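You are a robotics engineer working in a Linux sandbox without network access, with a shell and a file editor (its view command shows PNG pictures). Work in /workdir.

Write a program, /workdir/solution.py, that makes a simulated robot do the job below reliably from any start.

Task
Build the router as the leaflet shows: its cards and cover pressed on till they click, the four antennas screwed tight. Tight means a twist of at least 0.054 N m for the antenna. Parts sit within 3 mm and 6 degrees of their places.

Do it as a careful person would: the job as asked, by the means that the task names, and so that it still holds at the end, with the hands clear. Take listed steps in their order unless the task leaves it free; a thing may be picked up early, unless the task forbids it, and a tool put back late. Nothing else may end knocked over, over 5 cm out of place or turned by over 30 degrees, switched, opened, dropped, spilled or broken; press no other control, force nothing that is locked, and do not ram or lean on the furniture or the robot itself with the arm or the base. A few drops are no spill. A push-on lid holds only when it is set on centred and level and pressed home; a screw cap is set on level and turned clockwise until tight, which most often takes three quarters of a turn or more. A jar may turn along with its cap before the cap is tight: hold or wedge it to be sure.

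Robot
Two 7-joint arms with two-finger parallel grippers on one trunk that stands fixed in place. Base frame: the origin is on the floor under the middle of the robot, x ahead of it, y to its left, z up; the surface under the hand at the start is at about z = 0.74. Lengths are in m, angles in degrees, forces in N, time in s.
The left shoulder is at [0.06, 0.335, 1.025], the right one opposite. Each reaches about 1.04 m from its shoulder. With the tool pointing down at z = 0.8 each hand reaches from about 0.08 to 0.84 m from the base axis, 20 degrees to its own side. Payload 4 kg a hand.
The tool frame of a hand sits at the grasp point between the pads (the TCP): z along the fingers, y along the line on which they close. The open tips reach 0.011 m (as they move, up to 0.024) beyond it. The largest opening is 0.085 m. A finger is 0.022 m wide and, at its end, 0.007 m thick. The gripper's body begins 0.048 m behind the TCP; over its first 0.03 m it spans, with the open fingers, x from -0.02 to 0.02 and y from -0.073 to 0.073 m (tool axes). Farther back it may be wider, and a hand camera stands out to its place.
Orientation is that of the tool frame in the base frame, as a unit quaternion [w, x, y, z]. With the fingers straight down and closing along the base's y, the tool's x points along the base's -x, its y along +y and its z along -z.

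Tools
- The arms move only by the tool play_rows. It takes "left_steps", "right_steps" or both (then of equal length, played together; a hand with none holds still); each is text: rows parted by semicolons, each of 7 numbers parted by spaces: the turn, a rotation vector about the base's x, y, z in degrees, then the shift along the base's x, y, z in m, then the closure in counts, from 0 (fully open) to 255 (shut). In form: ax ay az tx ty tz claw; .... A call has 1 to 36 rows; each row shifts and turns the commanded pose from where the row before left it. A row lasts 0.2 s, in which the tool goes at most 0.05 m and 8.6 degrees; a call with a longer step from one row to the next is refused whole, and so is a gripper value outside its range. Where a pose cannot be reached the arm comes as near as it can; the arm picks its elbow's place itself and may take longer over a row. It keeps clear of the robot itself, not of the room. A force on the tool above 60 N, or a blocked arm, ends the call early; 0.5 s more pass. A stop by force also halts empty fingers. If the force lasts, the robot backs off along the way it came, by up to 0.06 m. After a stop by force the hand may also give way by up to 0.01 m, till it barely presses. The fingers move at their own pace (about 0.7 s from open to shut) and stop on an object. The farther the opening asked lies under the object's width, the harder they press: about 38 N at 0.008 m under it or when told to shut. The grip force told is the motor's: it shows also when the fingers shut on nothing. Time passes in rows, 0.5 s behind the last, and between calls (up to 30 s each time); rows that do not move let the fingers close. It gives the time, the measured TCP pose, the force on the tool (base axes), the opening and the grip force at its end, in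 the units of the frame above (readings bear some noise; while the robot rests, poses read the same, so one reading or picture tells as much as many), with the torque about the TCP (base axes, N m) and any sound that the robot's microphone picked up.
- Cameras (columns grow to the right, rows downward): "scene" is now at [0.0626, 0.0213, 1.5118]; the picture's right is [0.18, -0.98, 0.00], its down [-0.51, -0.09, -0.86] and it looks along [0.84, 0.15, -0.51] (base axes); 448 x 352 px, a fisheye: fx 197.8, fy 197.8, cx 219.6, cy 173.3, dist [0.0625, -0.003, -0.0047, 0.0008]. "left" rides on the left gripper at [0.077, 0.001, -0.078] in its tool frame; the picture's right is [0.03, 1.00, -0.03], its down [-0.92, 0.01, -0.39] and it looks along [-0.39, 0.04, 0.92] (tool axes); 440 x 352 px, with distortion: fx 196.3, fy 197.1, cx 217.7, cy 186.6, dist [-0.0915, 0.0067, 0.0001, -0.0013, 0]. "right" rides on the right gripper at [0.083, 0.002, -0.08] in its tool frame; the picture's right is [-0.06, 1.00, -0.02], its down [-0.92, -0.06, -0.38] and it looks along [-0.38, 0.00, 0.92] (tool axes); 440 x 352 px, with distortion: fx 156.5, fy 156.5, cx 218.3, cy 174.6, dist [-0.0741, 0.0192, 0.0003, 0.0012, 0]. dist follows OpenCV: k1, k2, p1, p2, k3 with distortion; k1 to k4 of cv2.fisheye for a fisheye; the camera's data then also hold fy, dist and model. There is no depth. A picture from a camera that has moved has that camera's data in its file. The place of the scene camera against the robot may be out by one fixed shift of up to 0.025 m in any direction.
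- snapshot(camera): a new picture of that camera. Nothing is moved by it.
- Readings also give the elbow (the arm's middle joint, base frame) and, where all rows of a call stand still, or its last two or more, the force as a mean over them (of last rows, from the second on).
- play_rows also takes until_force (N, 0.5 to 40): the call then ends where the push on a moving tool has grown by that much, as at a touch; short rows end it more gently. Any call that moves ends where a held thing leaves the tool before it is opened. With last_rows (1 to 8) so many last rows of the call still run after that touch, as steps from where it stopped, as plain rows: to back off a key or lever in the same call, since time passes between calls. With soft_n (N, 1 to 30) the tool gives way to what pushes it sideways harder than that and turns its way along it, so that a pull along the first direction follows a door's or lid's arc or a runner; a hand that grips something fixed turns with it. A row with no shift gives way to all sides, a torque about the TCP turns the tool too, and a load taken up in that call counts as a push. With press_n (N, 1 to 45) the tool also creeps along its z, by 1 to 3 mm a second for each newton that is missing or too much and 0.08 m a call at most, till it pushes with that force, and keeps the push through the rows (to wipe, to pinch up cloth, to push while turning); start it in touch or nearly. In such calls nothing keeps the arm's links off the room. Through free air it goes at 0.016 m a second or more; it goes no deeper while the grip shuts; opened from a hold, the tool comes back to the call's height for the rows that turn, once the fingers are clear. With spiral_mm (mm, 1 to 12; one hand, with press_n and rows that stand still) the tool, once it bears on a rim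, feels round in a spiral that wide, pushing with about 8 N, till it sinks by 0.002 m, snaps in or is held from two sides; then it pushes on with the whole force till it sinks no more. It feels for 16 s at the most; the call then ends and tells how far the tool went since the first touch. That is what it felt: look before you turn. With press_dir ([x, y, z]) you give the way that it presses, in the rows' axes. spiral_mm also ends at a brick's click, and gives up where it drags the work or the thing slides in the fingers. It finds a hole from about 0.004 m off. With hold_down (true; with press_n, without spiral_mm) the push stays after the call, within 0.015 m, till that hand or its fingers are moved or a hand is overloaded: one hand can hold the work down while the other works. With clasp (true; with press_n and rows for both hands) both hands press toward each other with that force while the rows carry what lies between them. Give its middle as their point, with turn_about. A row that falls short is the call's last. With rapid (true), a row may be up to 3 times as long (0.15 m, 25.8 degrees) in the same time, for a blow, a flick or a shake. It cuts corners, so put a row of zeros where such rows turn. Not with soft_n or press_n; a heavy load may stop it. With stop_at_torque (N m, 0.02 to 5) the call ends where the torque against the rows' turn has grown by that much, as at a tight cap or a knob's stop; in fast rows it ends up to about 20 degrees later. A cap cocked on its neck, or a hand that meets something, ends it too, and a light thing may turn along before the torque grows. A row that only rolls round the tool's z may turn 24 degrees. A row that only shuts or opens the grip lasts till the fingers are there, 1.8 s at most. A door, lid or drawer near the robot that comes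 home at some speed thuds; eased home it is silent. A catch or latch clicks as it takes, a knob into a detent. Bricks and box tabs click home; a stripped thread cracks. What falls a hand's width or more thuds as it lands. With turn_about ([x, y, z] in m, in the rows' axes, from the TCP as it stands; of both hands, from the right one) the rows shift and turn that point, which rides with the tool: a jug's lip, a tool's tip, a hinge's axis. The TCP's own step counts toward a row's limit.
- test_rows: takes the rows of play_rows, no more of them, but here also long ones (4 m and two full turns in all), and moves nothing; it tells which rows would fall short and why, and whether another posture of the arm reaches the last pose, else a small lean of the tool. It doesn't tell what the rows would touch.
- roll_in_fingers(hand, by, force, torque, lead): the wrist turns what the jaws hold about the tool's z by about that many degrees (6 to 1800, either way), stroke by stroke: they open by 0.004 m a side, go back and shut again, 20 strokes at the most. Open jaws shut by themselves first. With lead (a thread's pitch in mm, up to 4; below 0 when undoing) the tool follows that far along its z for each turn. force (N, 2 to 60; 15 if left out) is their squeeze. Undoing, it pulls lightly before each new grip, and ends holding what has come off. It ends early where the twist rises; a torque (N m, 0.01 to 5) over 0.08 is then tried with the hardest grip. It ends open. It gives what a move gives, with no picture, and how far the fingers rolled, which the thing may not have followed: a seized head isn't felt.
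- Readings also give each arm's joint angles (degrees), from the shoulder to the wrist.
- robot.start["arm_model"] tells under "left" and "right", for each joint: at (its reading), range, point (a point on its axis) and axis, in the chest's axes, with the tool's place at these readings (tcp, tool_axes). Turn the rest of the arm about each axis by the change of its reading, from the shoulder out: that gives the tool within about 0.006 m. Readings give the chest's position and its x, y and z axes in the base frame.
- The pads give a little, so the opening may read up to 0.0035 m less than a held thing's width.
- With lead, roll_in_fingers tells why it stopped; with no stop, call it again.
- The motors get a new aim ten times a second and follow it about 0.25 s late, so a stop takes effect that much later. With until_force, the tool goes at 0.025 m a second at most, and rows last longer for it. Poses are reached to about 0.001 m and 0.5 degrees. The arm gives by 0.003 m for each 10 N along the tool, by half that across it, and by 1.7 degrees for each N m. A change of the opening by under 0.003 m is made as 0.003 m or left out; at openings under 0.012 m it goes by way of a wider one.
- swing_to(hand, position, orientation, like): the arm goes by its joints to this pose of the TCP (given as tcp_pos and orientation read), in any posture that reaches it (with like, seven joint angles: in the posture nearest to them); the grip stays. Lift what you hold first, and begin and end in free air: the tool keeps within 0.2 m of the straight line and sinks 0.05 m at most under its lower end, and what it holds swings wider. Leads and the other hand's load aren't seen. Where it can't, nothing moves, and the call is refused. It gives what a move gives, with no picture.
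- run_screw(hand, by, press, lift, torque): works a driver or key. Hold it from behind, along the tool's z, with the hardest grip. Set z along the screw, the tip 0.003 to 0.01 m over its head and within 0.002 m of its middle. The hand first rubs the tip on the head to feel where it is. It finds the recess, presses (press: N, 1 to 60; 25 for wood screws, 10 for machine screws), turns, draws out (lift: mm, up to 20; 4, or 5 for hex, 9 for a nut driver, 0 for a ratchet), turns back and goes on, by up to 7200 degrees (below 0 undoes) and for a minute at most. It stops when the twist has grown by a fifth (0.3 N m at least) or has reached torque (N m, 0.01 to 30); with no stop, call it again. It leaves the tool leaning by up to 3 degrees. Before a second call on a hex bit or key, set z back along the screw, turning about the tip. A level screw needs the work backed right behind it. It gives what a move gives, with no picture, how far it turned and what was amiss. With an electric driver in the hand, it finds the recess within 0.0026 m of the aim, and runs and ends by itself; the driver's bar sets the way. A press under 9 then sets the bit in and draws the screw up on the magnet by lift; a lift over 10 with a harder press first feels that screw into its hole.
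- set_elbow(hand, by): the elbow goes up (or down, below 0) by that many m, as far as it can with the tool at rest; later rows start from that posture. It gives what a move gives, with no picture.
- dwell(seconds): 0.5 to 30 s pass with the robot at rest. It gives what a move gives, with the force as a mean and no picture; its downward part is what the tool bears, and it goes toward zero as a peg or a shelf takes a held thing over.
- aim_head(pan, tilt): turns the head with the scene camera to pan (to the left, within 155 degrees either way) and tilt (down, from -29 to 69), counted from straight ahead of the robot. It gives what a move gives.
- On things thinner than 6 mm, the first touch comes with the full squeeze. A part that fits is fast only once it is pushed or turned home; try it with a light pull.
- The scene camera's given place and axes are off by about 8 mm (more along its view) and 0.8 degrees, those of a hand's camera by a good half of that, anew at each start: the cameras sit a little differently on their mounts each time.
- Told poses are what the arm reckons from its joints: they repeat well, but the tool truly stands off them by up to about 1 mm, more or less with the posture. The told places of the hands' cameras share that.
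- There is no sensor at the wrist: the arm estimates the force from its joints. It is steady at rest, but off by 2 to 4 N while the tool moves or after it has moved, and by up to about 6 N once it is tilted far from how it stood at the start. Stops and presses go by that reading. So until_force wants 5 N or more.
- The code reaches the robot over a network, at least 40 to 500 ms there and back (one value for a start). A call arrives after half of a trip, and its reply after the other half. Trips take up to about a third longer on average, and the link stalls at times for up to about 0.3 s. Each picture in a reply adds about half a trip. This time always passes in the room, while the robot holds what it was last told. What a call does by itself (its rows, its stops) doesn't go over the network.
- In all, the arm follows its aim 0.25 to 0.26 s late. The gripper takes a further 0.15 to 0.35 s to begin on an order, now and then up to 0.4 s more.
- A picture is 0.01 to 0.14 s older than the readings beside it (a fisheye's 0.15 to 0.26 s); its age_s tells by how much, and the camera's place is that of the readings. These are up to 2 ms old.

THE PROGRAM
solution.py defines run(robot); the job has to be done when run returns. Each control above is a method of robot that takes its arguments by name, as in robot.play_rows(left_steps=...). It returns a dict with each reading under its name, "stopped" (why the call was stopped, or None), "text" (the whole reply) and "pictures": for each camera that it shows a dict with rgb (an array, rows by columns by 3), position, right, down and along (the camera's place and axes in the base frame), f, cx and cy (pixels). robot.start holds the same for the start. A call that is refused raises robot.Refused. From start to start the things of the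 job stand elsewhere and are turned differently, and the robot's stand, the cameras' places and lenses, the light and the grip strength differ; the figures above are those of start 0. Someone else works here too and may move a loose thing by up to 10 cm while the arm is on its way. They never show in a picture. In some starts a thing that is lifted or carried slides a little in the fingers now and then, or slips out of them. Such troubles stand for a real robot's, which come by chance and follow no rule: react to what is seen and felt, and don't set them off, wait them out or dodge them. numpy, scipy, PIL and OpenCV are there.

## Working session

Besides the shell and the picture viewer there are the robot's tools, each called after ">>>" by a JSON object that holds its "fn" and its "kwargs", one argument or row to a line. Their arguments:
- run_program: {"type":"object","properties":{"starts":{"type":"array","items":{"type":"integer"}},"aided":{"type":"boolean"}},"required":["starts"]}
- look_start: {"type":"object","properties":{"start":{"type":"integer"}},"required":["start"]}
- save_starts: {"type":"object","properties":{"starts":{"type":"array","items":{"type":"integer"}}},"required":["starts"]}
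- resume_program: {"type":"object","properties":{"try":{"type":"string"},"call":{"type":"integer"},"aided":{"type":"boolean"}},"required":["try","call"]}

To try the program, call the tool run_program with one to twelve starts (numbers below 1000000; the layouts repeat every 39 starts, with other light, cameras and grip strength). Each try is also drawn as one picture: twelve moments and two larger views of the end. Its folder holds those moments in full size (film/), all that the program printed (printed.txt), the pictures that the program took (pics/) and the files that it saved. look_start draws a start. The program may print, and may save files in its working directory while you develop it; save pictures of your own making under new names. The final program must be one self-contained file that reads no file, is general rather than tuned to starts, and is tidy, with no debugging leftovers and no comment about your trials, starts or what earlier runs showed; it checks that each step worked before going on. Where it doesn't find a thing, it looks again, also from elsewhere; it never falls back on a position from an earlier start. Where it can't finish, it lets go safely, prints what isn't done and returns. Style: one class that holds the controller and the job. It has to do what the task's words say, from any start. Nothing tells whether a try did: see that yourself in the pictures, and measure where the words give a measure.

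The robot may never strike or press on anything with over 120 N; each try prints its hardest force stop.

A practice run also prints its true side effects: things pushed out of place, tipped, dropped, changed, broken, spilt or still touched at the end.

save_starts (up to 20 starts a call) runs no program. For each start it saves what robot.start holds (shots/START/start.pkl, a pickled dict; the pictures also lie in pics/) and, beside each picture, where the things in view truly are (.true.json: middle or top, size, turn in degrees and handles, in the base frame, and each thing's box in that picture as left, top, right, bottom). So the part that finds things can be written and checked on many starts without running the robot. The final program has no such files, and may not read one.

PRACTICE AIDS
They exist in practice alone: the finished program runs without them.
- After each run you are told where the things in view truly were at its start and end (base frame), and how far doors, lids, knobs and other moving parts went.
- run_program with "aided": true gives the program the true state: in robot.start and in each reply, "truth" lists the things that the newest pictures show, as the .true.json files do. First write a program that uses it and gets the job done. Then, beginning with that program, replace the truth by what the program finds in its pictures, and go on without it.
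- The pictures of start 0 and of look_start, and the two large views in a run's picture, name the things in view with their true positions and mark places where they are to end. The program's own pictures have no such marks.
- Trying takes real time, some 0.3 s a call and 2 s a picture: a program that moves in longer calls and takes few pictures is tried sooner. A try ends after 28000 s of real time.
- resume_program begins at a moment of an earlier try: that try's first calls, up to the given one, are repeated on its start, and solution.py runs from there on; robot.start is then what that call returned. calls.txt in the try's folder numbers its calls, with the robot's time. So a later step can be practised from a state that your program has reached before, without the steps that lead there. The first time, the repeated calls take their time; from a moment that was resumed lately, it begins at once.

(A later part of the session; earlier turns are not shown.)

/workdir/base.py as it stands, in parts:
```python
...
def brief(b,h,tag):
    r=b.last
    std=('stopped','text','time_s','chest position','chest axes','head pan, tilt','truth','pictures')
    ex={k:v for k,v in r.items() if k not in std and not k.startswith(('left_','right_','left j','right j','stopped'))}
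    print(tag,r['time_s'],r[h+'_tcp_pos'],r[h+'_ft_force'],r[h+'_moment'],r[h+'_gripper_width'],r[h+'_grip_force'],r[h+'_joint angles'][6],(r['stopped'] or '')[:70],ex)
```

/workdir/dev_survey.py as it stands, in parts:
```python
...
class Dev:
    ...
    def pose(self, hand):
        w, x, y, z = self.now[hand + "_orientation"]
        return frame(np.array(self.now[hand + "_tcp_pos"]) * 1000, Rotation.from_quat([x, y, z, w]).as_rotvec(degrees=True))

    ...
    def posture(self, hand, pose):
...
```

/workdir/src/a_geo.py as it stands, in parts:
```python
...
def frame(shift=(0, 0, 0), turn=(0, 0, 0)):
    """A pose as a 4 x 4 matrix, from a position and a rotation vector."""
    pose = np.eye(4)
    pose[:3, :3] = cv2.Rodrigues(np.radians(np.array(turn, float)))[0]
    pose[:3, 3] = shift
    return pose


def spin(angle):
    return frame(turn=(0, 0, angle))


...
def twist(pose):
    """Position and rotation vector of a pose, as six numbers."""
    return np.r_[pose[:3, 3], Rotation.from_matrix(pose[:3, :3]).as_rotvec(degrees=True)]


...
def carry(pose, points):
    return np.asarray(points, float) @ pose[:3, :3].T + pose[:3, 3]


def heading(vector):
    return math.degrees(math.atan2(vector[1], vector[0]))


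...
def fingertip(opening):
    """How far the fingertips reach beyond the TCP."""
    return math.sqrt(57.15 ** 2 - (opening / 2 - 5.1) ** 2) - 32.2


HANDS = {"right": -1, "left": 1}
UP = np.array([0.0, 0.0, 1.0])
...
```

```bash
cd /workdir
cat > src/c_fit.py <<'E'


# ---------------------------------------------------------------- matching shapes to pictures

def camera_pose(picture):
    pose = frame(np.array(picture["position"]) * 1000)
    pose[:3, :3] = Rotation.from_matrix(np.c_[picture["right"], picture["down"], picture["along"]]).as_matrix()
    return pose


def straighten(picture):
    """A picture without its lens distortion; `told` is where the robot believes the camera to be."""
    height, width = picture["rgb"].shape[:2]
    focal, middle = picture["f"], np.array([width / 2 + 30, height / 2 + 24])
    lens = np.array([[focal, 0, picture["cx"]], [0, picture.get("fy", focal), picture["cy"]], [0, 0, 1]])
    pinhole = np.array([[focal, 0, middle[0]], [0, focal, middle[1]], [0, 0, 1]])
    u, v = cv2.initUndistortRectifyMap(lens, np.array(picture.get("dist", [0] * 5), float), None, pinhole,
                                       (width + 60, height + 48), cv2.CV_32FC1)
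    rgb = cv2.remap(picture["rgb"].astype(np.float32), u, v, cv2.INTER_CUBIC, borderMode=cv2.BORDER_REPLICATE)
    clear = ((u > 1) & (v > 1) & (u < width - 2) & (v < height - 2)).astype(np.uint8)
    told = camera_pose(picture)
    return Record(rgb=rgb, clear=clear, focal=focal, middle=middle, told=told, camera=told)


def project(view, points):
    seen = carry(inv(view.camera), points)
    return seen[..., :2] / np.maximum(seen[..., 2:], 5) * view.focal + view.middle


def shadow(view, blocks):
    """The pixels of a view that these blocks cover."""
    covered = np.zeros_like(view.clear)
    for box in blocks:
        corners = carry(box, CUBE)
        if carry(inv(view.camera), corners)[:, 2].max() > 5:
            cv2.fillConvexPoly(covered, cv2.convexHull(np.round(project(view, corners)).astype(np.int32)), 1)
    return covered


def blur(image, width):
    if width < 0.05:
        return image
    return cv2.GaussianBlur(image, (0, 0), width, borderType=cv2.BORDER_REPLICATE).reshape(image.shape)


def render(shape, seen, scale, view, softness):
    """Draws a shape whose pose in the camera's frame is `seen`: each patch's share in each pixel."""
    points = carry(seen, shape.points * scale)
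    depth = np.maximum(points[:, 2], 5)
    pixels = points[:, :2] / depth[:, None] * view.focal + view.middle
    margin = int(4 * softness + 5)
    low = np.maximum(pixels.min(0).astype(int) - margin, 0)
    high = np.minimum(pixels.max(0).astype(int) + margin + 1, view.clear.shape[::-1])
    width, height = map(int, high - low)
    if min(width, height) < 12 or depth.max() < 20:
        return None
    fine = 4 if width * height < 20000 else 3
    corners = np.round(((pixels - low + 0.5) * fine - 0.5) * 16).astype(np.int32)
    eye = inv(seen)[:3, 3] / scale
    facing = np.flatnonzero(shape.normal @ eye > shape.level)
    below = np.abs(shape.heights[facing] - eye[2]).mean(1).round(3)
    beyond = norm(shape.middle[facing] - eye, axis=1) * (shape.normal[facing, 2] == 0)
    order = facing[np.lexsort((facing, -beyond, -below))]
    rank = np.zeros((height * fine, width * fine), np.uint8)
    for number, face in enumerate(order, 1):
        cv2.fillPoly(rank, [corners[ring] for ring in shape.rings[face]], number, cv2.LINE_8, 4)
    patches, codes = np.unique(np.r_[0, shape.patch[order]], return_inverse=True)
    code = cv2.LUT(rank, np.resize(codes, 256).astype(np.uint8))
    share = np.stack([blur(cv2.resize(cv2.compare(code, k, cv2.CMP_EQ), (width, height), interpolation=cv2.INTER_AREA)
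                           .astype(np.float32) / 255, softness) for k in range(len(patches))])
    return Record(window=np.s_[low[1]:high[1], low[0]:high[0]], fine=fine, depth=depth, order=order, rank=rank,
                  patches=patches, code=code, share=share, focal=view.focal * fine,
                  middle=(view.middle - low + 0.5) * fine - 0.5)


def colour_in(share, rgb, usable, softness):
    """The colour of each patch that best explains a picture, and its gentle changes from place to place."""
    weights, flat = (share * usable).reshape(len(share), -1), rgb.reshape(-1, 3)
    area = weights.sum(1)
    mean = (weights @ flat + 1e-3 * flat.mean(0)) / (area[:, None] + 1e-3)
    ridge = 0.02 * area + 0.3
    tones = np.linalg.solve(weights @ weights.T + np.diag(ridge), weights @ flat + ridge[:, None] * mean)
    tones = np.clip(tones, 0, 270).astype(np.float32)
    rest = np.dstack([rgb - np.tensordot(share, tones, (0, 0)), np.ones_like(usable)])
    shades = np.empty(share.shape + (3,), np.float32)
    shades[:] = tones[:, None, None]
    for k, patch in enumerate(share):
        power, reach, floor = (16, 1.0, 0.003) if k == 0 else (4, 1.6, 0.03)
        pure = cv2.pow(patch * (patch > 0.1), power) * usable
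        if pure.sum() > 15:
            local = cv2.resize(rest * pure[..., None], None, fx=1 / 3, fy=1 / 3, interpolation=cv2.INTER_AREA)
            local = blur(local, (1 + softness) / 2 * reach)
            shades[k] += cv2.resize(local[..., :3] / (local[..., 3:] + floor), usable.shape[::-1])
    return tones, area, shades


def edge_rates(shape, seen, scale, drawn, shades):
    """How a drawing's colours change with the shape's shift, turn and size; last, how much edge a pixel holds."""
    code, fine = drawn.code, drawn.fine
    upright, level = np.argwhere(code[:, 1:] != code[:, :-1]), np.argwhere(code[1:] != code[:-1])
    here, there = np.r_[upright, level], np.r_[upright + (0, 1), level + (1, 0)]
    row, column = (here // fine).T
    jump = shades[code[tuple(here.T)], row, column] - shades[code[tuple(there.T)], row, column]
    face = drawn.order[np.maximum(drawn.rank[tuple(here.T)], drawn.rank[tuple(there.T)]).astype(int) - 1]
    ray = np.c_[((here + there)[:, ::-1] / 2 - drawn.middle) / drawn.focal, np.ones(len(here))]
    normal = shape.normal[face] @ seen[:3, :3].T
    depth = (shape.level[face] * scale + normal @ seen[:3, 3]) / np.minimum((normal * ray).sum(1), -1e-4)
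    depth = np.clip(depth, np.minimum.reduceat(drawn.depth, shape.first)[face],
                    np.maximum.reduceat(drawn.depth, shape.first)[face])
    spot = carry(inv(seen), ray * depth[:, None])
    across = (there - here)[:, ::-1]
    push = (np.c_[across, -(across * ray[:, :2]).sum(1)] * (drawn.focal / fine ** 2 / depth)[:, None]) @ seen[:3, :3]
    rate = np.c_[push, np.radians(np.cross(spot, push)), (spot * push).sum(1) / 100]
    rates = np.c_[(jump[:, :, None] * rate[:, None]).reshape(-1, 21), np.full(len(here), 1 / fine)]
    height, width = drawn.share.shape[1:]
    gather = csr_matrix((np.ones(len(here), np.float32), (row * width + column, np.arange(len(here)))),
                        (width * height, len(here)))
    return (gather @ rates.astype(np.float32)).reshape(height, width, 22)


def compare(view, clear, shape, seen, scale, haze):
    """Sets a drawing of the shape against a view: what is left unexplained, and the way to a better pose."""
    softness = math.hypot(view.softness, haze)
    drawn = render(shape, seen, scale, view, softness)
    if drawn is None:
        return None
    rgb = blur(view.rgb[drawn.window], haze)
    usable = (blur(clear[drawn.window].astype(np.float32), softness) > 0.97).astype(np.float32)
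    if (usable * (1 - drawn.share[0])).sum() < 20:
        return None
    tones, area, shades = colour_in(drawn.share, rgb, usable, softness)
    rest = rgb - np.einsum("kyx,kyxc->yxc", drawn.share, shades)
    rates = blur(edge_rates(shape, seen, scale, drawn, shades), softness)
    near = (rates[..., 21] > 0.01) & (usable > 0)
    if near.sum() < 20:
        return None
    slopes = rates[near][:, :21].reshape(-1, 7)
    error = blur((rest * rest).sum(2), 0.8)[near]
    noise = np.median(error) + 6
    weighted = slopes * np.repeat(1 / (noise + error / 6) / 4 / (1 + softness ** 2), 3)[:, None]
    return Record(firmness=(weighted.T @ slopes).astype(float), pull=(weighted.T @ rest[near].ravel()).astype(float),
                  drawn=drawn, tones=tones, area=area, rgb=rgb, rest=rest, usable=usable, shades=shades, edges=rates[..., 21])


def fit(shape, pose, scale, sights, spread, hazes, camera_spread=(1e-4,) * 6, guess=None):
    """Moves a shape till its drawings match the views; `sights` pairs each view with its usable pixels.

    `spread` says how far the pose (in its own axes) and the scale (percent) may be off, `camera_spread`
    the same for the camera on its bracket. The pictures are blurred by each of `hazes` in turn.
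    """
    first_pose, first_scale, shifted = pose, scale, np.eye(4)
    pose = pose if guess is None else guess
    prior = 1 / np.r_[spread, [1e-4] * (7 - len(spread)), camera_spread] ** 2
    wobble = np.r_[[0.1] * 3, [0.03] * 3, 0.1] ** 2
    for haze in hazes:
        for _ in range(6):
            firmness = np.diag(prior)
            pull = -prior * np.r_[twist(inv(first_pose) @ pose), 100 * math.log(scale / first_scale), twist(shifted)]
            matches = []
            for view, clear in sights:
                eye = inv(pose) @ view.camera @ shifted
                match = compare(view, clear, shape, inv(eye), scale, haze)
                if match:
                    link = np.eye(7, 13)
                    link[:3, 7:10] = link[3:6, 10:] = -eye[:3, :3]
                    link[:3, 10:] = -np.radians(np.cross(eye[:3, 3], eye[:3, :3].T).T)
                    eased = link.T @ inv(np.eye(7) + match.firmness * wobble)
                    firmness += eased @ match.firmness @ link
                    pull += eased @ match.pull
                    matches.append(match)
            step = np.linalg.solve(firmness, pull) * 1.2
            pose, shifted = pose @ frame(step[:3], step[3:6]), shifted @ frame(step[7:10], step[10:])
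            scale *= math.exp(step[6] / 100)
            if np.abs(step).max() < 0.05 + 0.15 * haze:
                break
    return Record(pose=pose, scale=scale, shifted=shifted, matches=matches, doubt=np.sqrt(np.diag(inv(firmness))))
E
cat >> src/a_geo.py <<'E'
CUBE = np.array(list(itertools.product((-1, 1), repeat=3)))


def block(*spans):
    """A box from its spans in x, y and z, as the matrix that takes the cube of +-1 to it."""
    box = np.diag([*np.ptp(spans, axis=1) / 2, 1])
    box[:3, 3] = np.mean(spans, axis=1)
    return box


def gaps(ours, theirs):
    """The distance between each of our boxes and each of theirs, along the axis that parts them best."""
    ours, theirs = np.broadcast_arrays(np.array(ours)[:, None, :3], np.array(theirs)[None, :, :3])
    halves = np.concatenate([ours[..., :3], theirs[..., :3]], axis=-1)
    edges = halves.swapaxes(2, 3)
    crossed = np.cross(edges[:, :, :3, None], edges[:, :, None, 3:]).reshape(*edges.shape[:2], 9, 3)
    axes = np.concatenate([edges, crossed], axis=2) + 1e-9
    axes /= norm(axes, axis=3, keepdims=True)
    return (np.abs(axes @ (ours - theirs)[..., 3:])[..., 0] - np.abs(axes @ halves).sum(3)).max(2)


def gripper(opening):
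    """The hand as boxes in the tool's frame: pads, fingers, links, knuckles, body, wrist and camera."""
    tip, half = fingertip(opening), opening / 2
    finger = [((-11, 11), (half, half + 7.5), (tip - 38, tip)), ((-8, 8), (half + 7, half + 14), (tip - 38, tip - 9)),
              ((-19, 19), (half - 1, half + 32), (tip - 62, tip - 37))]
    fingers = [np.diag([1, side, 1, 1]) @ block(*spans) for spans in finger for side in (-1, 1)]
    return np.array(fingers + [block((-20, 20), (-half - 34, half + 34), (-80, tip - 55)),
                               block((-42, 42), (-45, 45), (-330, -78)), block((40, 102), (-23, 23), (-108, -70))])
E
cat > src/b_shapes.py <<'E'


# ---------------------------------------------------------------- shapes

def oblong(width, depth, x=0, y=0):
    return np.array([[-width, -depth], [width, -depth], [width, depth], [-width, depth]]) / 2 + (x, y)


def circle(width, x=0, y=0):
    angles = np.radians(np.arange(0, 360, 30))
    return np.c_[np.cos(angles), np.sin(angles)] * width * 0.51 + (x, y)


def notched(width, depth, notch, x=0, y=0):
    ring = oblong(width, depth, x, y)
    return np.r_[ring[:2], ring[2] - [(0, notch), (notch, notch), (notch, 0)], ring[3:]]


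def solid(*layers):
    """A drawable shape from upright prisms: (foot, top, the top's patch, the walls' patch, outlines).

    A patch is an area of one colour, named by that colour; walls that face different ways are patches of their own.
    """
    faces = []
    for foot, top, lid, wall, rings in layers:
        for ring in rings if wall else ():
            for a, b in zip(ring, np.roll(ring, -1, 0)):
                normal = np.array([b[1] - a[1], a[0] - b[0], 0]) / norm(b - a)
                way = round(heading(normal) / 90) % 4 if len(ring) < 12 else 0
                faces.append(([np.array([[*a, foot], [*b, foot], [*b, top], [*a, top]])], normal, f"{wall} {way}"))
        if wall and foot == 0:
            faces.append(([np.c_[ring, np.zeros(len(ring))] for ring in rings], -UP, f"{wall} under"))
        if lid:
            faces.append(([np.c_[ring, np.full(len(ring), top)] for ring in rings], UP, lid))
    outlines, normals, patches = zip(*faces)
    names = list(dict.fromkeys(("ground",) + patches))
    counter = itertools.count()
    rings = [[np.array([next(counter) for _ in ring]) for ring in face] for face in outlines]
    middles = np.array([face[0].mean(0) for face in outlines])
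    return Record(points=np.vstack(sum(outlines, [])), rings=rings, first=[face[0][0] for face in rings],
                  normal=np.array(normals), middle=middles, level=(middles * normals).sum(1), names=names,
                  heights=np.array([face[0][[0, -1], 2] for face in outlines]),
                  patch=np.array([names.index(name) for name in patches]))
E
cat > lab.py <<'E'
import os
os.environ['OMP_NUM_THREADS']=os.environ['OPENBLAS_NUM_THREADS']='1'
import pickle,glob,time,sys
for _f in sorted(glob.glob('/workdir/src/*.py')): exec(compile(open(_f).read(),_f,'exec'))
cv2.setNumThreads(1)
np.set_printoptions(suppress=True,linewidth=220,precision=2)
STARTS=list(range(13))+[14]
def load(s): return pickle.load(open(glob.glob(f'/workdir/runs/01[01]_start{s}/log.pkl')[0],'rb'))
def toolpose(st,h):
    w,x,y,z=st[h+'_orientation']; return frame(np.array(st[h+'_tcp_pos'])*1000,Rotation.from_quat([x,y,z,w]).as_rotvec(degrees=True))
def mkview(l,mount=np.eye(4),soft=0.7,mask=True):
    v=straighten(l['pic']); h=l['cam']; v.camera=v.told@mount; v.softness=soft; v.tool=toolpose(l['state'],h); v.hand=h
    v.opening=max(0,l['state'][h+'_gripper_width']*1000); v.truth=l['truth']; v.tag=l['tag']
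    if mask: v.clear&=1-cv2.dilate(shadow(v,v.tool@gripper(v.opening)[:-1]),np.ones((3,3)))
    return v
def tpose(t): return frame(np.array(t['centre'])*1000-[0,0,t['size'][2]*500])@spin(t['yaw'])
def alltruth(L,name): return [t for l in L for t in l['truth'] or [] if name in t['name']]
def tscale(L):
    a=b=0
    for n,sz in (('teal',(880,340)),('shell',(250,160)),('cover',(250,136))):
        for t in alltruth(L,n)[:1]:
            a+=np.dot(sz,t['size'][:2])*1000;b+=np.dot(sz,sz)
    return a/b
def save(fn,im): cv2.imwrite(fn,np.clip(im,0,255).astype(np.uint8)[:,:,::-1])
def sheet(ims,cols,size,fn='v/a.png',tags=None):
    out=[]
    for i,im in enumerate(ims):
        k=min(size[0]/im.shape[1],size[1]/im.shape[0]); im=cv2.resize(np.float32(im),(int(im.shape[1]*k),int(im.shape[0]*k)),interpolation=cv2.INTER_CUBIC if k>1 else cv2.INTER_AREA)
        z=np.zeros((size[1]+2,size[0]+2,3),np.uint8); z[:im.shape[0],:im.shape[1]]=np.clip(im if im.ndim==3 else im[...,None],0,255)
        if tags: cv2.putText(z,str(tags[i]),(2,13),0,0.45,(0,0,0),3);cv2.putText(z,str(tags[i]),(2,13),0,0.45,(255,255,0),1)
        out.append(z)
    while len(out)%cols: out.append(out[0]*0)
    save(fn,np.vstack([np.hstack(out[i:i+cols]) for i in range(0,len(out),cols)]))
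def trio(m): return np.hstack([m.rgb,(m.rgb-m.rest)*(0.5+0.5*m.usable[...,None]),128+2*m.rest*m.usable[...,None]])
def cost(m): return float((np.log1p((m.rest**2).sum(2)/300)*m.usable).sum()) if m else 0
def tune(make,p,keys,obs,steps):
    def c(p):
        m=make(p); return sum(cost(compare(v,cl,m,inv(v.camera)@P,s,0.3)) for v,cl,P,s in obs)
    for st in steps:
        for k in keys:
            a=[c({**p,k:p[k]+i*st}) for i in (-1,0,1)]; cur=a[0]+a[2]-2*a[1]
            p[k]+=st*float(np.clip((a[0]-a[2])/2/cur,-1.5,1.5) if cur>0 else np.argmin(a)-1)
        print({k:round(p[k],1) for k in keys},round(a[1]),flush=True)
    return p
E
cat > t3.py <<'E'
from lab import *
ims=[];tags=[]
for s in STARTS:
    L=load(s); ims+=[l['pic']['rgb'] for l in L if l['tag']=='find']; tags.append(s)
L=load(14)
for l in L:
    if l['tag'] in('cal','touch') and l['cam']=='right': ims.append(l['pic']['rgb']);tags.append(l['tag'])
for l in L:
    if l['tag'] in('ant',): ims.append(l['pic']['rgb']);tags.append(l['tag'])
sheet(ims[:25],5,(396,317),tags=tags)
E
python3 t3.py
```

```text
(no output)
```

View /workdir/v/a.png

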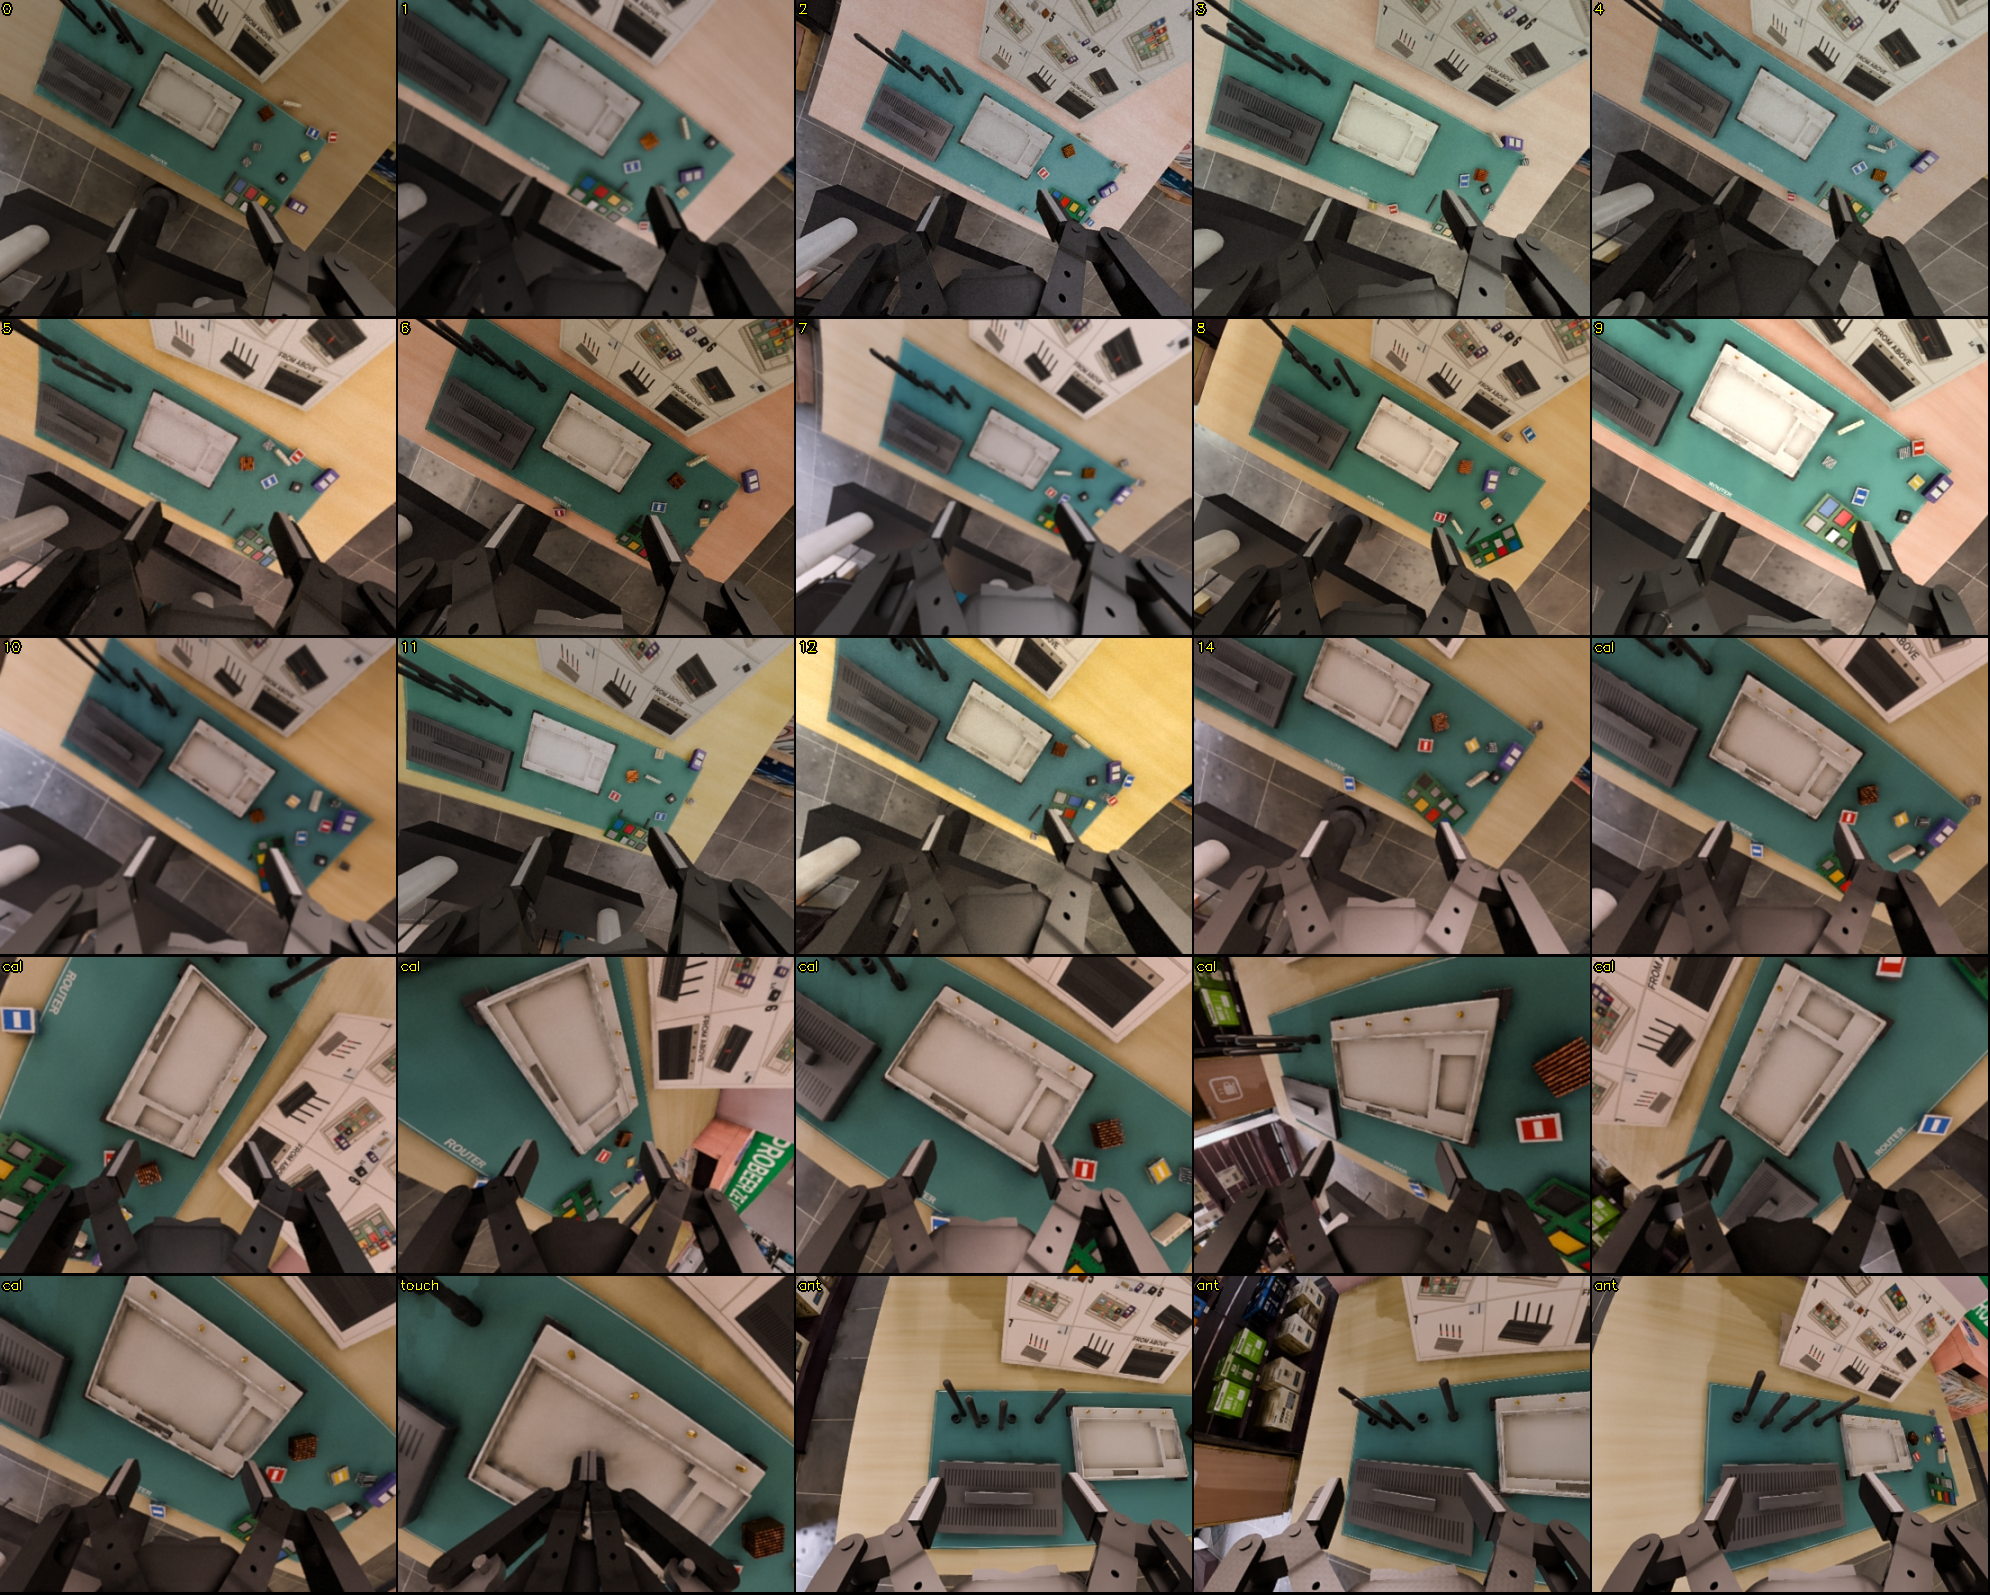

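```bash
cd /workdir && cat > cal.py <<'E'
from lab import *
from multiprocessing import Pool
def shell(p):
    bay=notched(p['w'],p['h'],p['n'],p['x'],p['y'])
    bat=oblong(p['bw'],p['bh'],p['bx'],p['by']);gd=oblong(p['gw'],p['gh'],p['gx'],p['gy'])
    out=oblong(p['W'],p['H']);d=p['deck']
    br=[]
    for sx in(-1,1):
        for sy in(-1,1):
            a,b,t,l=125.5,80.5,p['bt'],p['bl']
            r=np.array([[a,b],[a,b-l],[a+t,b-l],[a+t,b+t],[a-l,b+t],[a-l,b]])*[sx,sy]
            br.append(r[::sx*sy])
    return solid((0,p['bz'],'clamp','clampside',br),(0,p['bz'],None,'side',[out]),(p['bz'],d,None,'side',[out]),
      (p['f'],p['f'],'floor',None,[bay]),(p['bf'],p['bf'],'floor',None,[bat]),(p['gf'],p['gf'],'gfloor',None,[gd]),
      (p['f'],d,None,'wall',[bay[::-1]]),(p['bf'],d,None,'wall',[bat[::-1]]),(p['gf'],d,None,'wall',[gd[::-1]]),
      (d,d,'deck',None,[out,bay,bat,gd]),
      (d,p['lip'],'lip','lipside',[oblong(p['lw'],p['lh'],0,p['ly']),oblong(p['lw']-2*p['lt'],p['lh']-2*p['lt'],0,p['ly'])[::-1]]),
      (d,p['st'],'stud','studside',[circle(p['sd'],p['sp']*i/3,p['sy']) for i in(-3,-1,1,3)]))
p=dict(w=184,h=105,n=12,x=-24.5,y=-5.2,bw=38,bh=70,bx=96,by=-5.7,gw=58,gh=11,gx=-24.5,gy=-67,W=249,H=159,deck=19,bt=8,bl=17,bz=12,f=10,bf=10,gf=10,lip=25,lw=243,lh=129,ly=-12,lt=2,st=26,sd=5.2,sp=93.5,sy=68)
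def one(a):
    s,p,prev=a; L=load(s); sc=tscale(L); out={}
    for h in HANDS:
        if prev: P,M,soft=prev[h]
        else: P,M,soft=tpose(alltruth(L,'shell')[0]),np.eye(4),0.8
        P[2,3]=np.mean([t['foot_top_z'][0]*1000 for t in alltruth(L,'shell')[:1]]+[(t['centre'][2]*1000-z*sc/2) for n,z in(('shell',26),('cover',31),('antenna',140)) for t in alltruth(L,n)[:1]]+[(t['foot_top_z'][1]*1000-z*sc) for n,z in(('shell',26),('cover',31),('antenna',140)) for t in alltruth(L,n)[:1]])
        V=[mkview(l,M,soft) for l in L if l['tag']=='cal' and l['cam']==h]
        m=shell(p)
        r=fit(m,P,sc,[(v,v.clear) for v in V],[3,3,.01,.01,.01,2],[0.4] if prev else [3,1.5,0.5],[5,5,8,.6,.6,.6])
        M=M@r.shifted; ss=[0.4,0.55,0.7,0.85,1,1.2,1.4,1.7,2]; cs=[]
        for x in ss:
            c=0
            for v in V[1::2]:
                v.softness=x; v.camera=v.told@M; o=compare(v,v.clear,m,inv(v.camera)@r.pose,sc,0); w=o.usable*(1-o.drawn.share[0]>0.3); c+=(np.log1p((o.rest**2).sum(2)/300)*w).sum()/w.sum()
            cs.append(c)
        soft=ss[np.argmin(cs)]
        out[h]=(r.pose,M,soft)
    out['scale']=sc; out['true']=tpose(alltruth(L,'shell')[0])
    return out
if __name__=='__main__':
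    C=[None]*14
    for rep in range(3):
        t=time.time()
        with Pool(2) as pool: C=pool.map(one,[(s,p,c) for s,c in zip(STARTS,C)])
        print(time.time()-t)
        if rep==2: break
        obs=[]
        for s,c in zip(STARTS,C):
            L=load(s)
            for h in HANDS:
                P,M,soft=c[h]
                if soft<0.9:
                    l=[l for l in L if l['tag']=='cal' and l['cam']==h][1+(s+rep)%6]; v=mkview(l,M,soft); obs.append((v,v.clear,P,c['scale']))
        print(len(obs)); p=tune(shell,p,list(p),obs[:20],(0.7,))
    for s,c in zip(STARTS,C):
        print(s,round(c['scale'],4),*[(twist(inv(c['true'])@c[h][0])[[0,1,2,5]].round(1),twist(c[h][1]).round(1),c[h][2]) for h in HANDS])
    pickle.dump((dict(zip(STARTS,C)),p),open('cal.pkl','wb'))
E
timeout 570 python3 cal.py 2>&1 | sed 's/array//g'
```

```text
89.9091055393219
28
{'w': 183.3, 'h': 104.7, 'n': 12.3, 'x': -24.5, 'y': -5.2, 'bw': 38.3, 'bh': 69.7, 'bx': 95.8, 'by': -5.7, 'gw': 57.0, 'gh': 11.2, 'gx': -24.5, 'gy': -67.2, 'W': 250.1, 'H': 159.8, 'deck': 18.1, 'bt': 7.2, 'bl': 17.2, 'bz': 11.3, 'f': 11.1, 'bf': 10.6, 'gf': 10.8, 'lip': 23.9, 'lw': 243.1, 'lh': 129.1, 'ly': -12.1, 'lt': 2.0, 'st': 24.9, 'sd': 5.3, 'sp': 93.5, 'sy': 68.1} 195546
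38.363056659698486
28
{'w': 183.7, 'h': 104.7, 'n': 12.0, 'x': -24.5, 'y': -5.2, 'bw': 38.3, 'bh': 69.6, 'bx': 95.8, 'by': -5.7, 'gw': 58.0, 'gh': 11.5, 'gx': -24.5, 'gy': -67.3, 'W': 250.1, 'H': 160.0, 'deck': 17.8, 'bt': 6.5, 'bl': 17.3, 'bz': 12.0, 'f': 10.0, 'bf': 10.1, 'gf': 10.1, 'lip': 23.3, 'lw': 243.5, 'lh': 129.2, 'ly': -12.1, 'lt': 2.0, 'st': 25.0, 'sd': 5.3, 'sp': 93.5, 'sy': 68.2} 177567
34.45021891593933
0 0.9259 (([ 0.7, -0.1,  0.1, -0.3]), ([ 2.9, -2.3,  0.7,  0. ,  0.3,  0.2]), 0.4) (([0.9, 0.1, 0.1, 0.2]), ([ 4.1, -0.2,  0.8, -0.1, -0.2,  0.1]), 0.4)
1 0.9894 (([-0.1, -0.4,  0.2, -0.5]), ([ 2.5,  2.6, -0.7, -0.2, -0.6,  0.5]), 0.4) (([ 0.1, -0.7,  0.2, -0.4]), ([-1.6,  1.9, -5.7,  0.1,  0. ,  0. ]), 0.4)
2 0.9656 (([ 0.5, -1. , -0.4, -0.2]), ([-1.6,  3. , -1.1, -0.5,  0.2,  0.5]), 0.4) (([-0.2, -1.1, -0.4, -0.1]), ([ 1.7,  0.8,  3.7,  0.6,  0.3, -0.6]), 0.4)
3 0.9646 (([-0.9, -0.4, -0.4,  0.2]), ([-1.2,  2.5, -0.5,  0.3,  0.2,  0.3]), 0.4) (([-0.8,  0.5, -0.4,  0.3]), ([ 2.9, -3.1, -4.6,  0.2, -0. , -0.3]), 0.4)
4 0.9566 (([ 0. , -0.7,  0.3,  0.3]), ([ -0.6,   1.3, -12.2,  -0.4,  -0. ,  -0. ]), 0.4) (([-0.7,  0.1,  0.3,  0.2]), ([ 1.3,  1. , -6.3, -0.2,  0.3,  0.9]), 0.4)
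5 0.9362 (([-0.5,  0.7, -0.2, -0.2]), ([ 2.4,  2.2,  8.7,  0.2, -0.3,  0.4]), 0.55) (([ 0.8,  0.5, -0.2, -0.1]), ([ 3.7,  2.8, -1.1, -0.3,  0.3, -0.3]), 0.4)
6 0.9293 (([-0.4, -0.2, -0.5, -0.1]), ([-3.1, -2.3, -0.2,  0.1, -0.4,  0.6]), 0.4) (([-1. ,  0.1, -0.5,  0.1]), ([ 2.8,  1.7, -7.3,  0.2, -0.7,  0.3]), 0.4)
7 0.9293 (([-0. , -0.2, -0.1,  0.1]), ([-5.6,  1.9,  9.5, -0.5,  0.5, -0.1]), 0.4) (([ 0.2, -0.1, -0.1,  0.1]), ([-4.7, -1.3,  6.5,  0.1,  0.1,  0.3]), 0.4)
8 0.9502 (([-0.4, -1.8,  0.2, -0.4]), ([  3.6,  -0.1, -18.1,   0.2,  -0.4,   0.4]), 0.4) (([ 0.1, -0.8,  0.2, -0.2]), ([ 0.1, -2.2, -3.1, -0.2, -0. ,  0.1]), 0.4)
9 0.9577 (([ 0.9, -0.4, -0.4, -0.4]), ([ -0.2,  -1.3, -14.1,  -0.3,  -0.1,   0.1]), 0.4) (([ 0.4,  0.2, -0.4, -0.3]), ([-2.2,  1.6,  0.4, -0.2, -0.2,  0.2]), 0.4)
10 0.9362 (([-0.1, -1.4, -0.2,  0.5]), ([ 3.7,  1.8, -1.6,  0.7, -0.6,  0.6]), 0.4) (([ 0.5, -0.5, -0.2,  0.3]), ([ 0.2,  1.3,  1.3, -0.2,  0.6,  0.6]), 0.4)
11 0.9468 (([-0.2,  0.7,  0.4, -0.1]), ([-2.5, -2.4, 10.5,  0. ,  0.5,  0.4]), 0.4) (([-0.4,  0.2,  0.4,  0.2]), ([-1.7,  5.1, -4. ,  0.1,  0.2,  0.1]), 1)
12 0.9533 (([ 0.6,  1.4, -0. , -0.5]), ([-3.1,  3.3, -0.8, -0.1, -0.4,  0. ]), 0.4) (([-0.8,  0.4, -0. , -0.3]), ([-3.8,  1.7,  5.1,  0.1, -0.1, -0.2]), 0.4)
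14 0.9489 (([-0. ,  1.1, -0.1, -0.2]), ([ 4.4, -0.3, -8.1,  0.1,  0. ,  0.4]), 0.4) (([ 0.2,  0.5, -0.1,  0.1]), ([-3.2,  5.2, -2.4, -0.2, -0.1, -0.4]), 0.4)
```

```bash
cd /workdir && sed -i 's/- 32.2/- 33/' src/a_geo.py && cat > t3.py <<'E'
from cal import *
C,p=pickle.load(open('cal.pkl','rb')); m=shell(p)
ims=[];im2=[]
for s in STARTS:
  L=load(s)
  for h in HANDS:
    P,M,_=C[s][h]; V=[mkview(l,M) for l in L if l['tag'] in('cal','touch') and l['cam']==h]
    ss=np.arange(0.3,1.9,0.15); cs=[]
    for x in ss:
        c=0
        for v in V[1:7:2]:
            v.softness=x; o=compare(v,v.clear,m,inv(v.camera)@P,C[s]['scale'],0)
            sh=shadow(v,[P@np.diag([C[s]['scale']]*3+[1])@block((-125,125),(-80,80),(0,18))]); w=(cv2.morphologyEx(sh,cv2.MORPH_GRADIENT,np.ones((7,7)))&cv2.erode(v.clear,np.ones((11,11))))[o.drawn.window]
            c+=(np.sqrt((o.rest**2).sum(2))*w).sum()
        cs.append(c)
    print(s,h,round(V[0].focal),ss[np.argmin(cs)].round(2),(np.array(cs)/min(cs))[::2]); C[s][h]=(P,M,ss[np.argmin(cs)])
    if s in(1,9,7) and h=='right':
        for v in (V[2],V[3]): v.softness=ss[np.argmin(cs)]; ims.append(trio(compare(v,v.clear,m,inv(v.camera)@P,C[s]['scale'],0)))
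        im2+=[(v.rgb+60*(1-v.clear[...,None])*[1,0,0]) for v in V[-2:]]
pickle.dump((C,p),open('cal.pkl','wb'))
sheet(ims+[np.hstack(im2[:3]),np.hstack(im2[3:])],2,(990,290))
E
python3 t3.py
```

```text
0 right 156 0.45 [1.03 1.06 1.38 1.8  2.26 2.69]
0 left 196 0.6 [1.17 1.   1.12 1.44 1.84 2.26]
1 right 174 0.75 [1.27 1.02 1.07 1.39 1.86 2.36]
1 left 144 0.3 [1.   1.23 1.69 2.18 2.66 3.09]
2 right 142 0.3 [1.   1.21 1.54 1.93 2.29 2.61]
2 left 162 0.3 [1.   1.1  1.36 1.67 2.01 2.32]
3 right 160 0.45 [1.01 1.06 1.37 1.76 2.17 2.56]
3 left 133 0.45 [1.08 1.01 1.33 1.83 2.33 2.78]
4 right 150 0.45 [1.02 1.08 1.47 1.98 2.46 2.91]
4 left 150 0.45 [1.02 1.05 1.3  1.67 2.09 2.45]
5 right 158 0.6 [1.19 1.   1.14 1.51 1.99 2.46]
5 left 189 0.45 [1.06 1.01 1.27 1.64 2.08 2.5 ]
6 right 168 0.45 [1.01 1.1  1.44 1.87 2.33 2.78]
6 left 157 0.45 [1.07 1.01 1.26 1.63 2.04 2.44]
7 right 138 0.6 [1.19 1.   1.07 1.36 1.79 2.21]
7 left 163 0.45 [1.03 1.04 1.34 1.75 2.19 2.62]
8 right 155 0.45 [1.06 1.04 1.38 1.85 2.38 2.83]
8 left 180 0.6 [1.17 1.   1.13 1.46 1.88 2.31]
9 right 216 0.45 [1.11 1.02 1.36 1.8  2.32 2.83]
9 left 131 0.45 [1.02 1.11 1.5  2.   2.46 2.86]
10 right 165 0.75 [1.22 1.   1.04 1.29 1.65 2.07]
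10 left 212 0.6 [1.14 1.   1.08 1.3  1.62 1.98]
11 right 136 0.45 [1.08 1.06 1.48 2.04 2.65 3.17]
11 left 154 0.9 [1.49 1.17 1.   1.24 1.7  2.23]
12 right 151 0.6 [1.14 1.   1.27 1.7  2.21 2.69]
12 left 241 0.6 [1.07 1.   1.17 1.44 1.75 2.06]
14 right 172 0.6 [1.19 1.   1.22 1.6  2.03 2.49]
14 left 184 0.45 [1.02 1.07 1.38 1.77 2.19 2.6 ]
```

View /workdir/v/a.png

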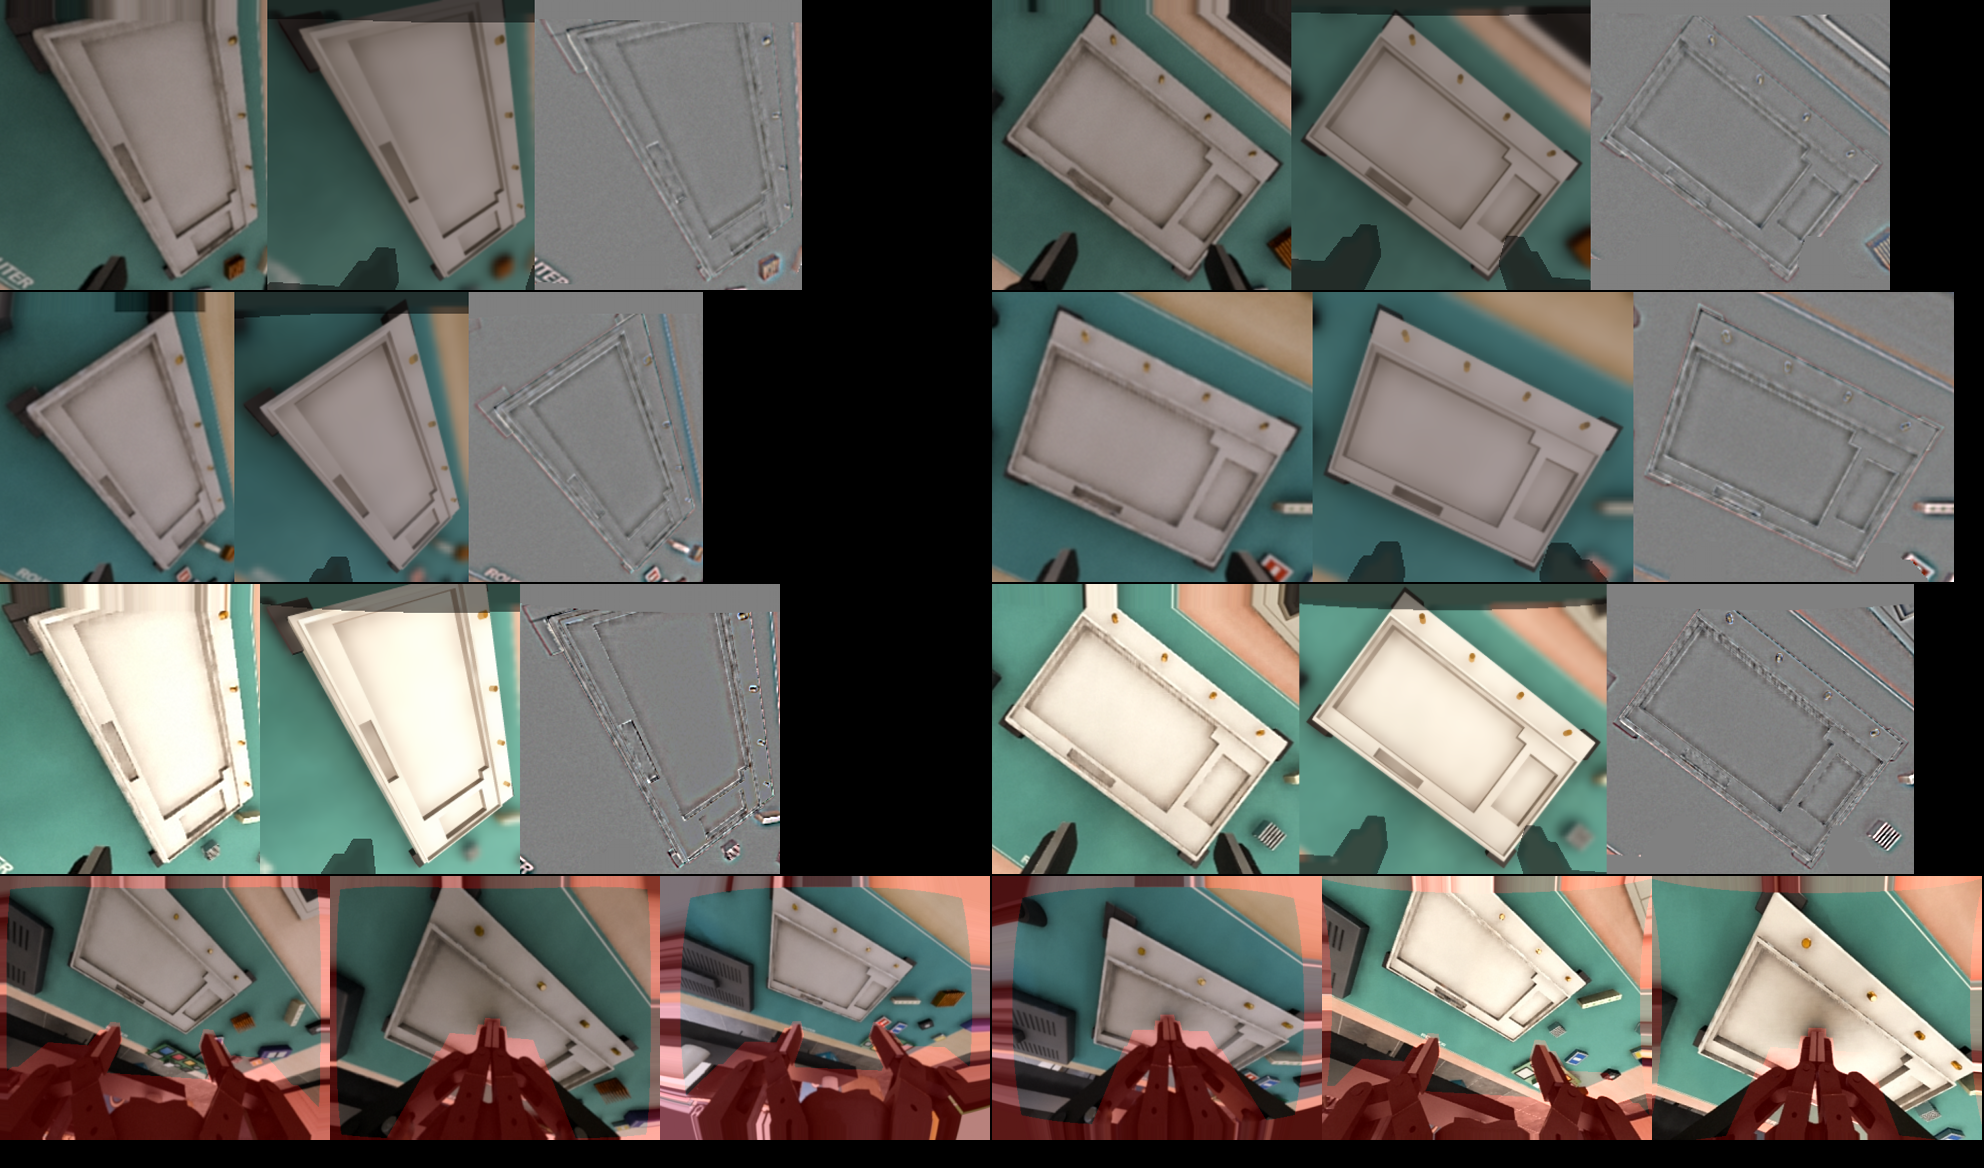

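```bash
cd /workdir && python3 - <<'E'
s=open('src/a_geo.py').read()
s=s.replace("((-19, 19), (half - 1, half + 32), (tip - 62, tip - 37))]","((-14, 14), (half - 1, half + 24), (tip - 62, tip - 40))]").replace("(half + 7, half + 14), (tip - 38, tip - 9)","(half + 7, half + 13), (tip - 40, tip - 11)").replace("block((-20, 20), (-half - 34, half + 34), (-80, tip - 55))","block((-20, 20), (-74, 74), (-80, tip - 59))")
open('src/a_geo.py','w').write(s)
s=open('src/c_fit.py').read()
s=s.replace("math.hypot(view.softness, haze)","math.hypot(0.6, haze)")
s=s.replace('''def shadow(view''','''def plan_view(view, plane, half_width, half_depth, pitch):
    """A view redrawn as a map of a plane (columns along its x, rows along its y), and where the map is valid."""
    x, y = np.meshgrid(np.arange(-half_width, half_width + pitch / 2, pitch),
                       np.arange(-half_depth, half_depth + pitch / 2, pitch))
    pixels = project(view, carry(plane, np.dstack([x, y, 0 * x]))).astype(np.float32)
    return (cv2.remap(view.rgb, pixels, None, cv2.INTER_CUBIC, borderMode=cv2.BORDER_REPLICATE),
            cv2.remap(view.clear, pixels, None, cv2.INTER_NEAREST))


def shadow(view''')
open('src/c_fit.py','w').write(s)
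E
cat >> lab.py <<'E'
def calib(): return pickle.load(open('/workdir/cal.pkl','rb'))[0]
def target(v,name):
    T=[t for t in v.truth if name in t['name']]
    return min(T,key=lambda t:norm(project(v,np.array(t['centre'])*1000)-v.middle+[0,25])) if T else None
E
cat > t3.py <<'E'
from lab import *
C=calib();rows={}
for s in STARTS:
    for l in load(s):
        if l['tag'].startswith('top') and 'main' not in l['tag']:
            v=mkview(l,C[s]['right'][1]); n=l['tag'][4:]; t=target(v,n)
            if n.startswith('small') and any(x[0]==s for x in rows.get(n,[])): n+='2'
            rows.setdefault(n,[]).append((s,plan_view(v,tpose(t)@frame((0,0,t['size'][2]*1000)),40,40,0.58)[0][::-1],t['tilt']))
ims=[];tags=[]
for n in sorted(rows):
    r=(rows[n]+rows[n])[:14]; ims+=[x[1] for x in r]; tags+=[f'{x[0]} {x[2] or ""}' for x in r]
sheet(ims,14,(139,139),tags=tags)
E
python3 t3.py
```

```text
(no output)
```

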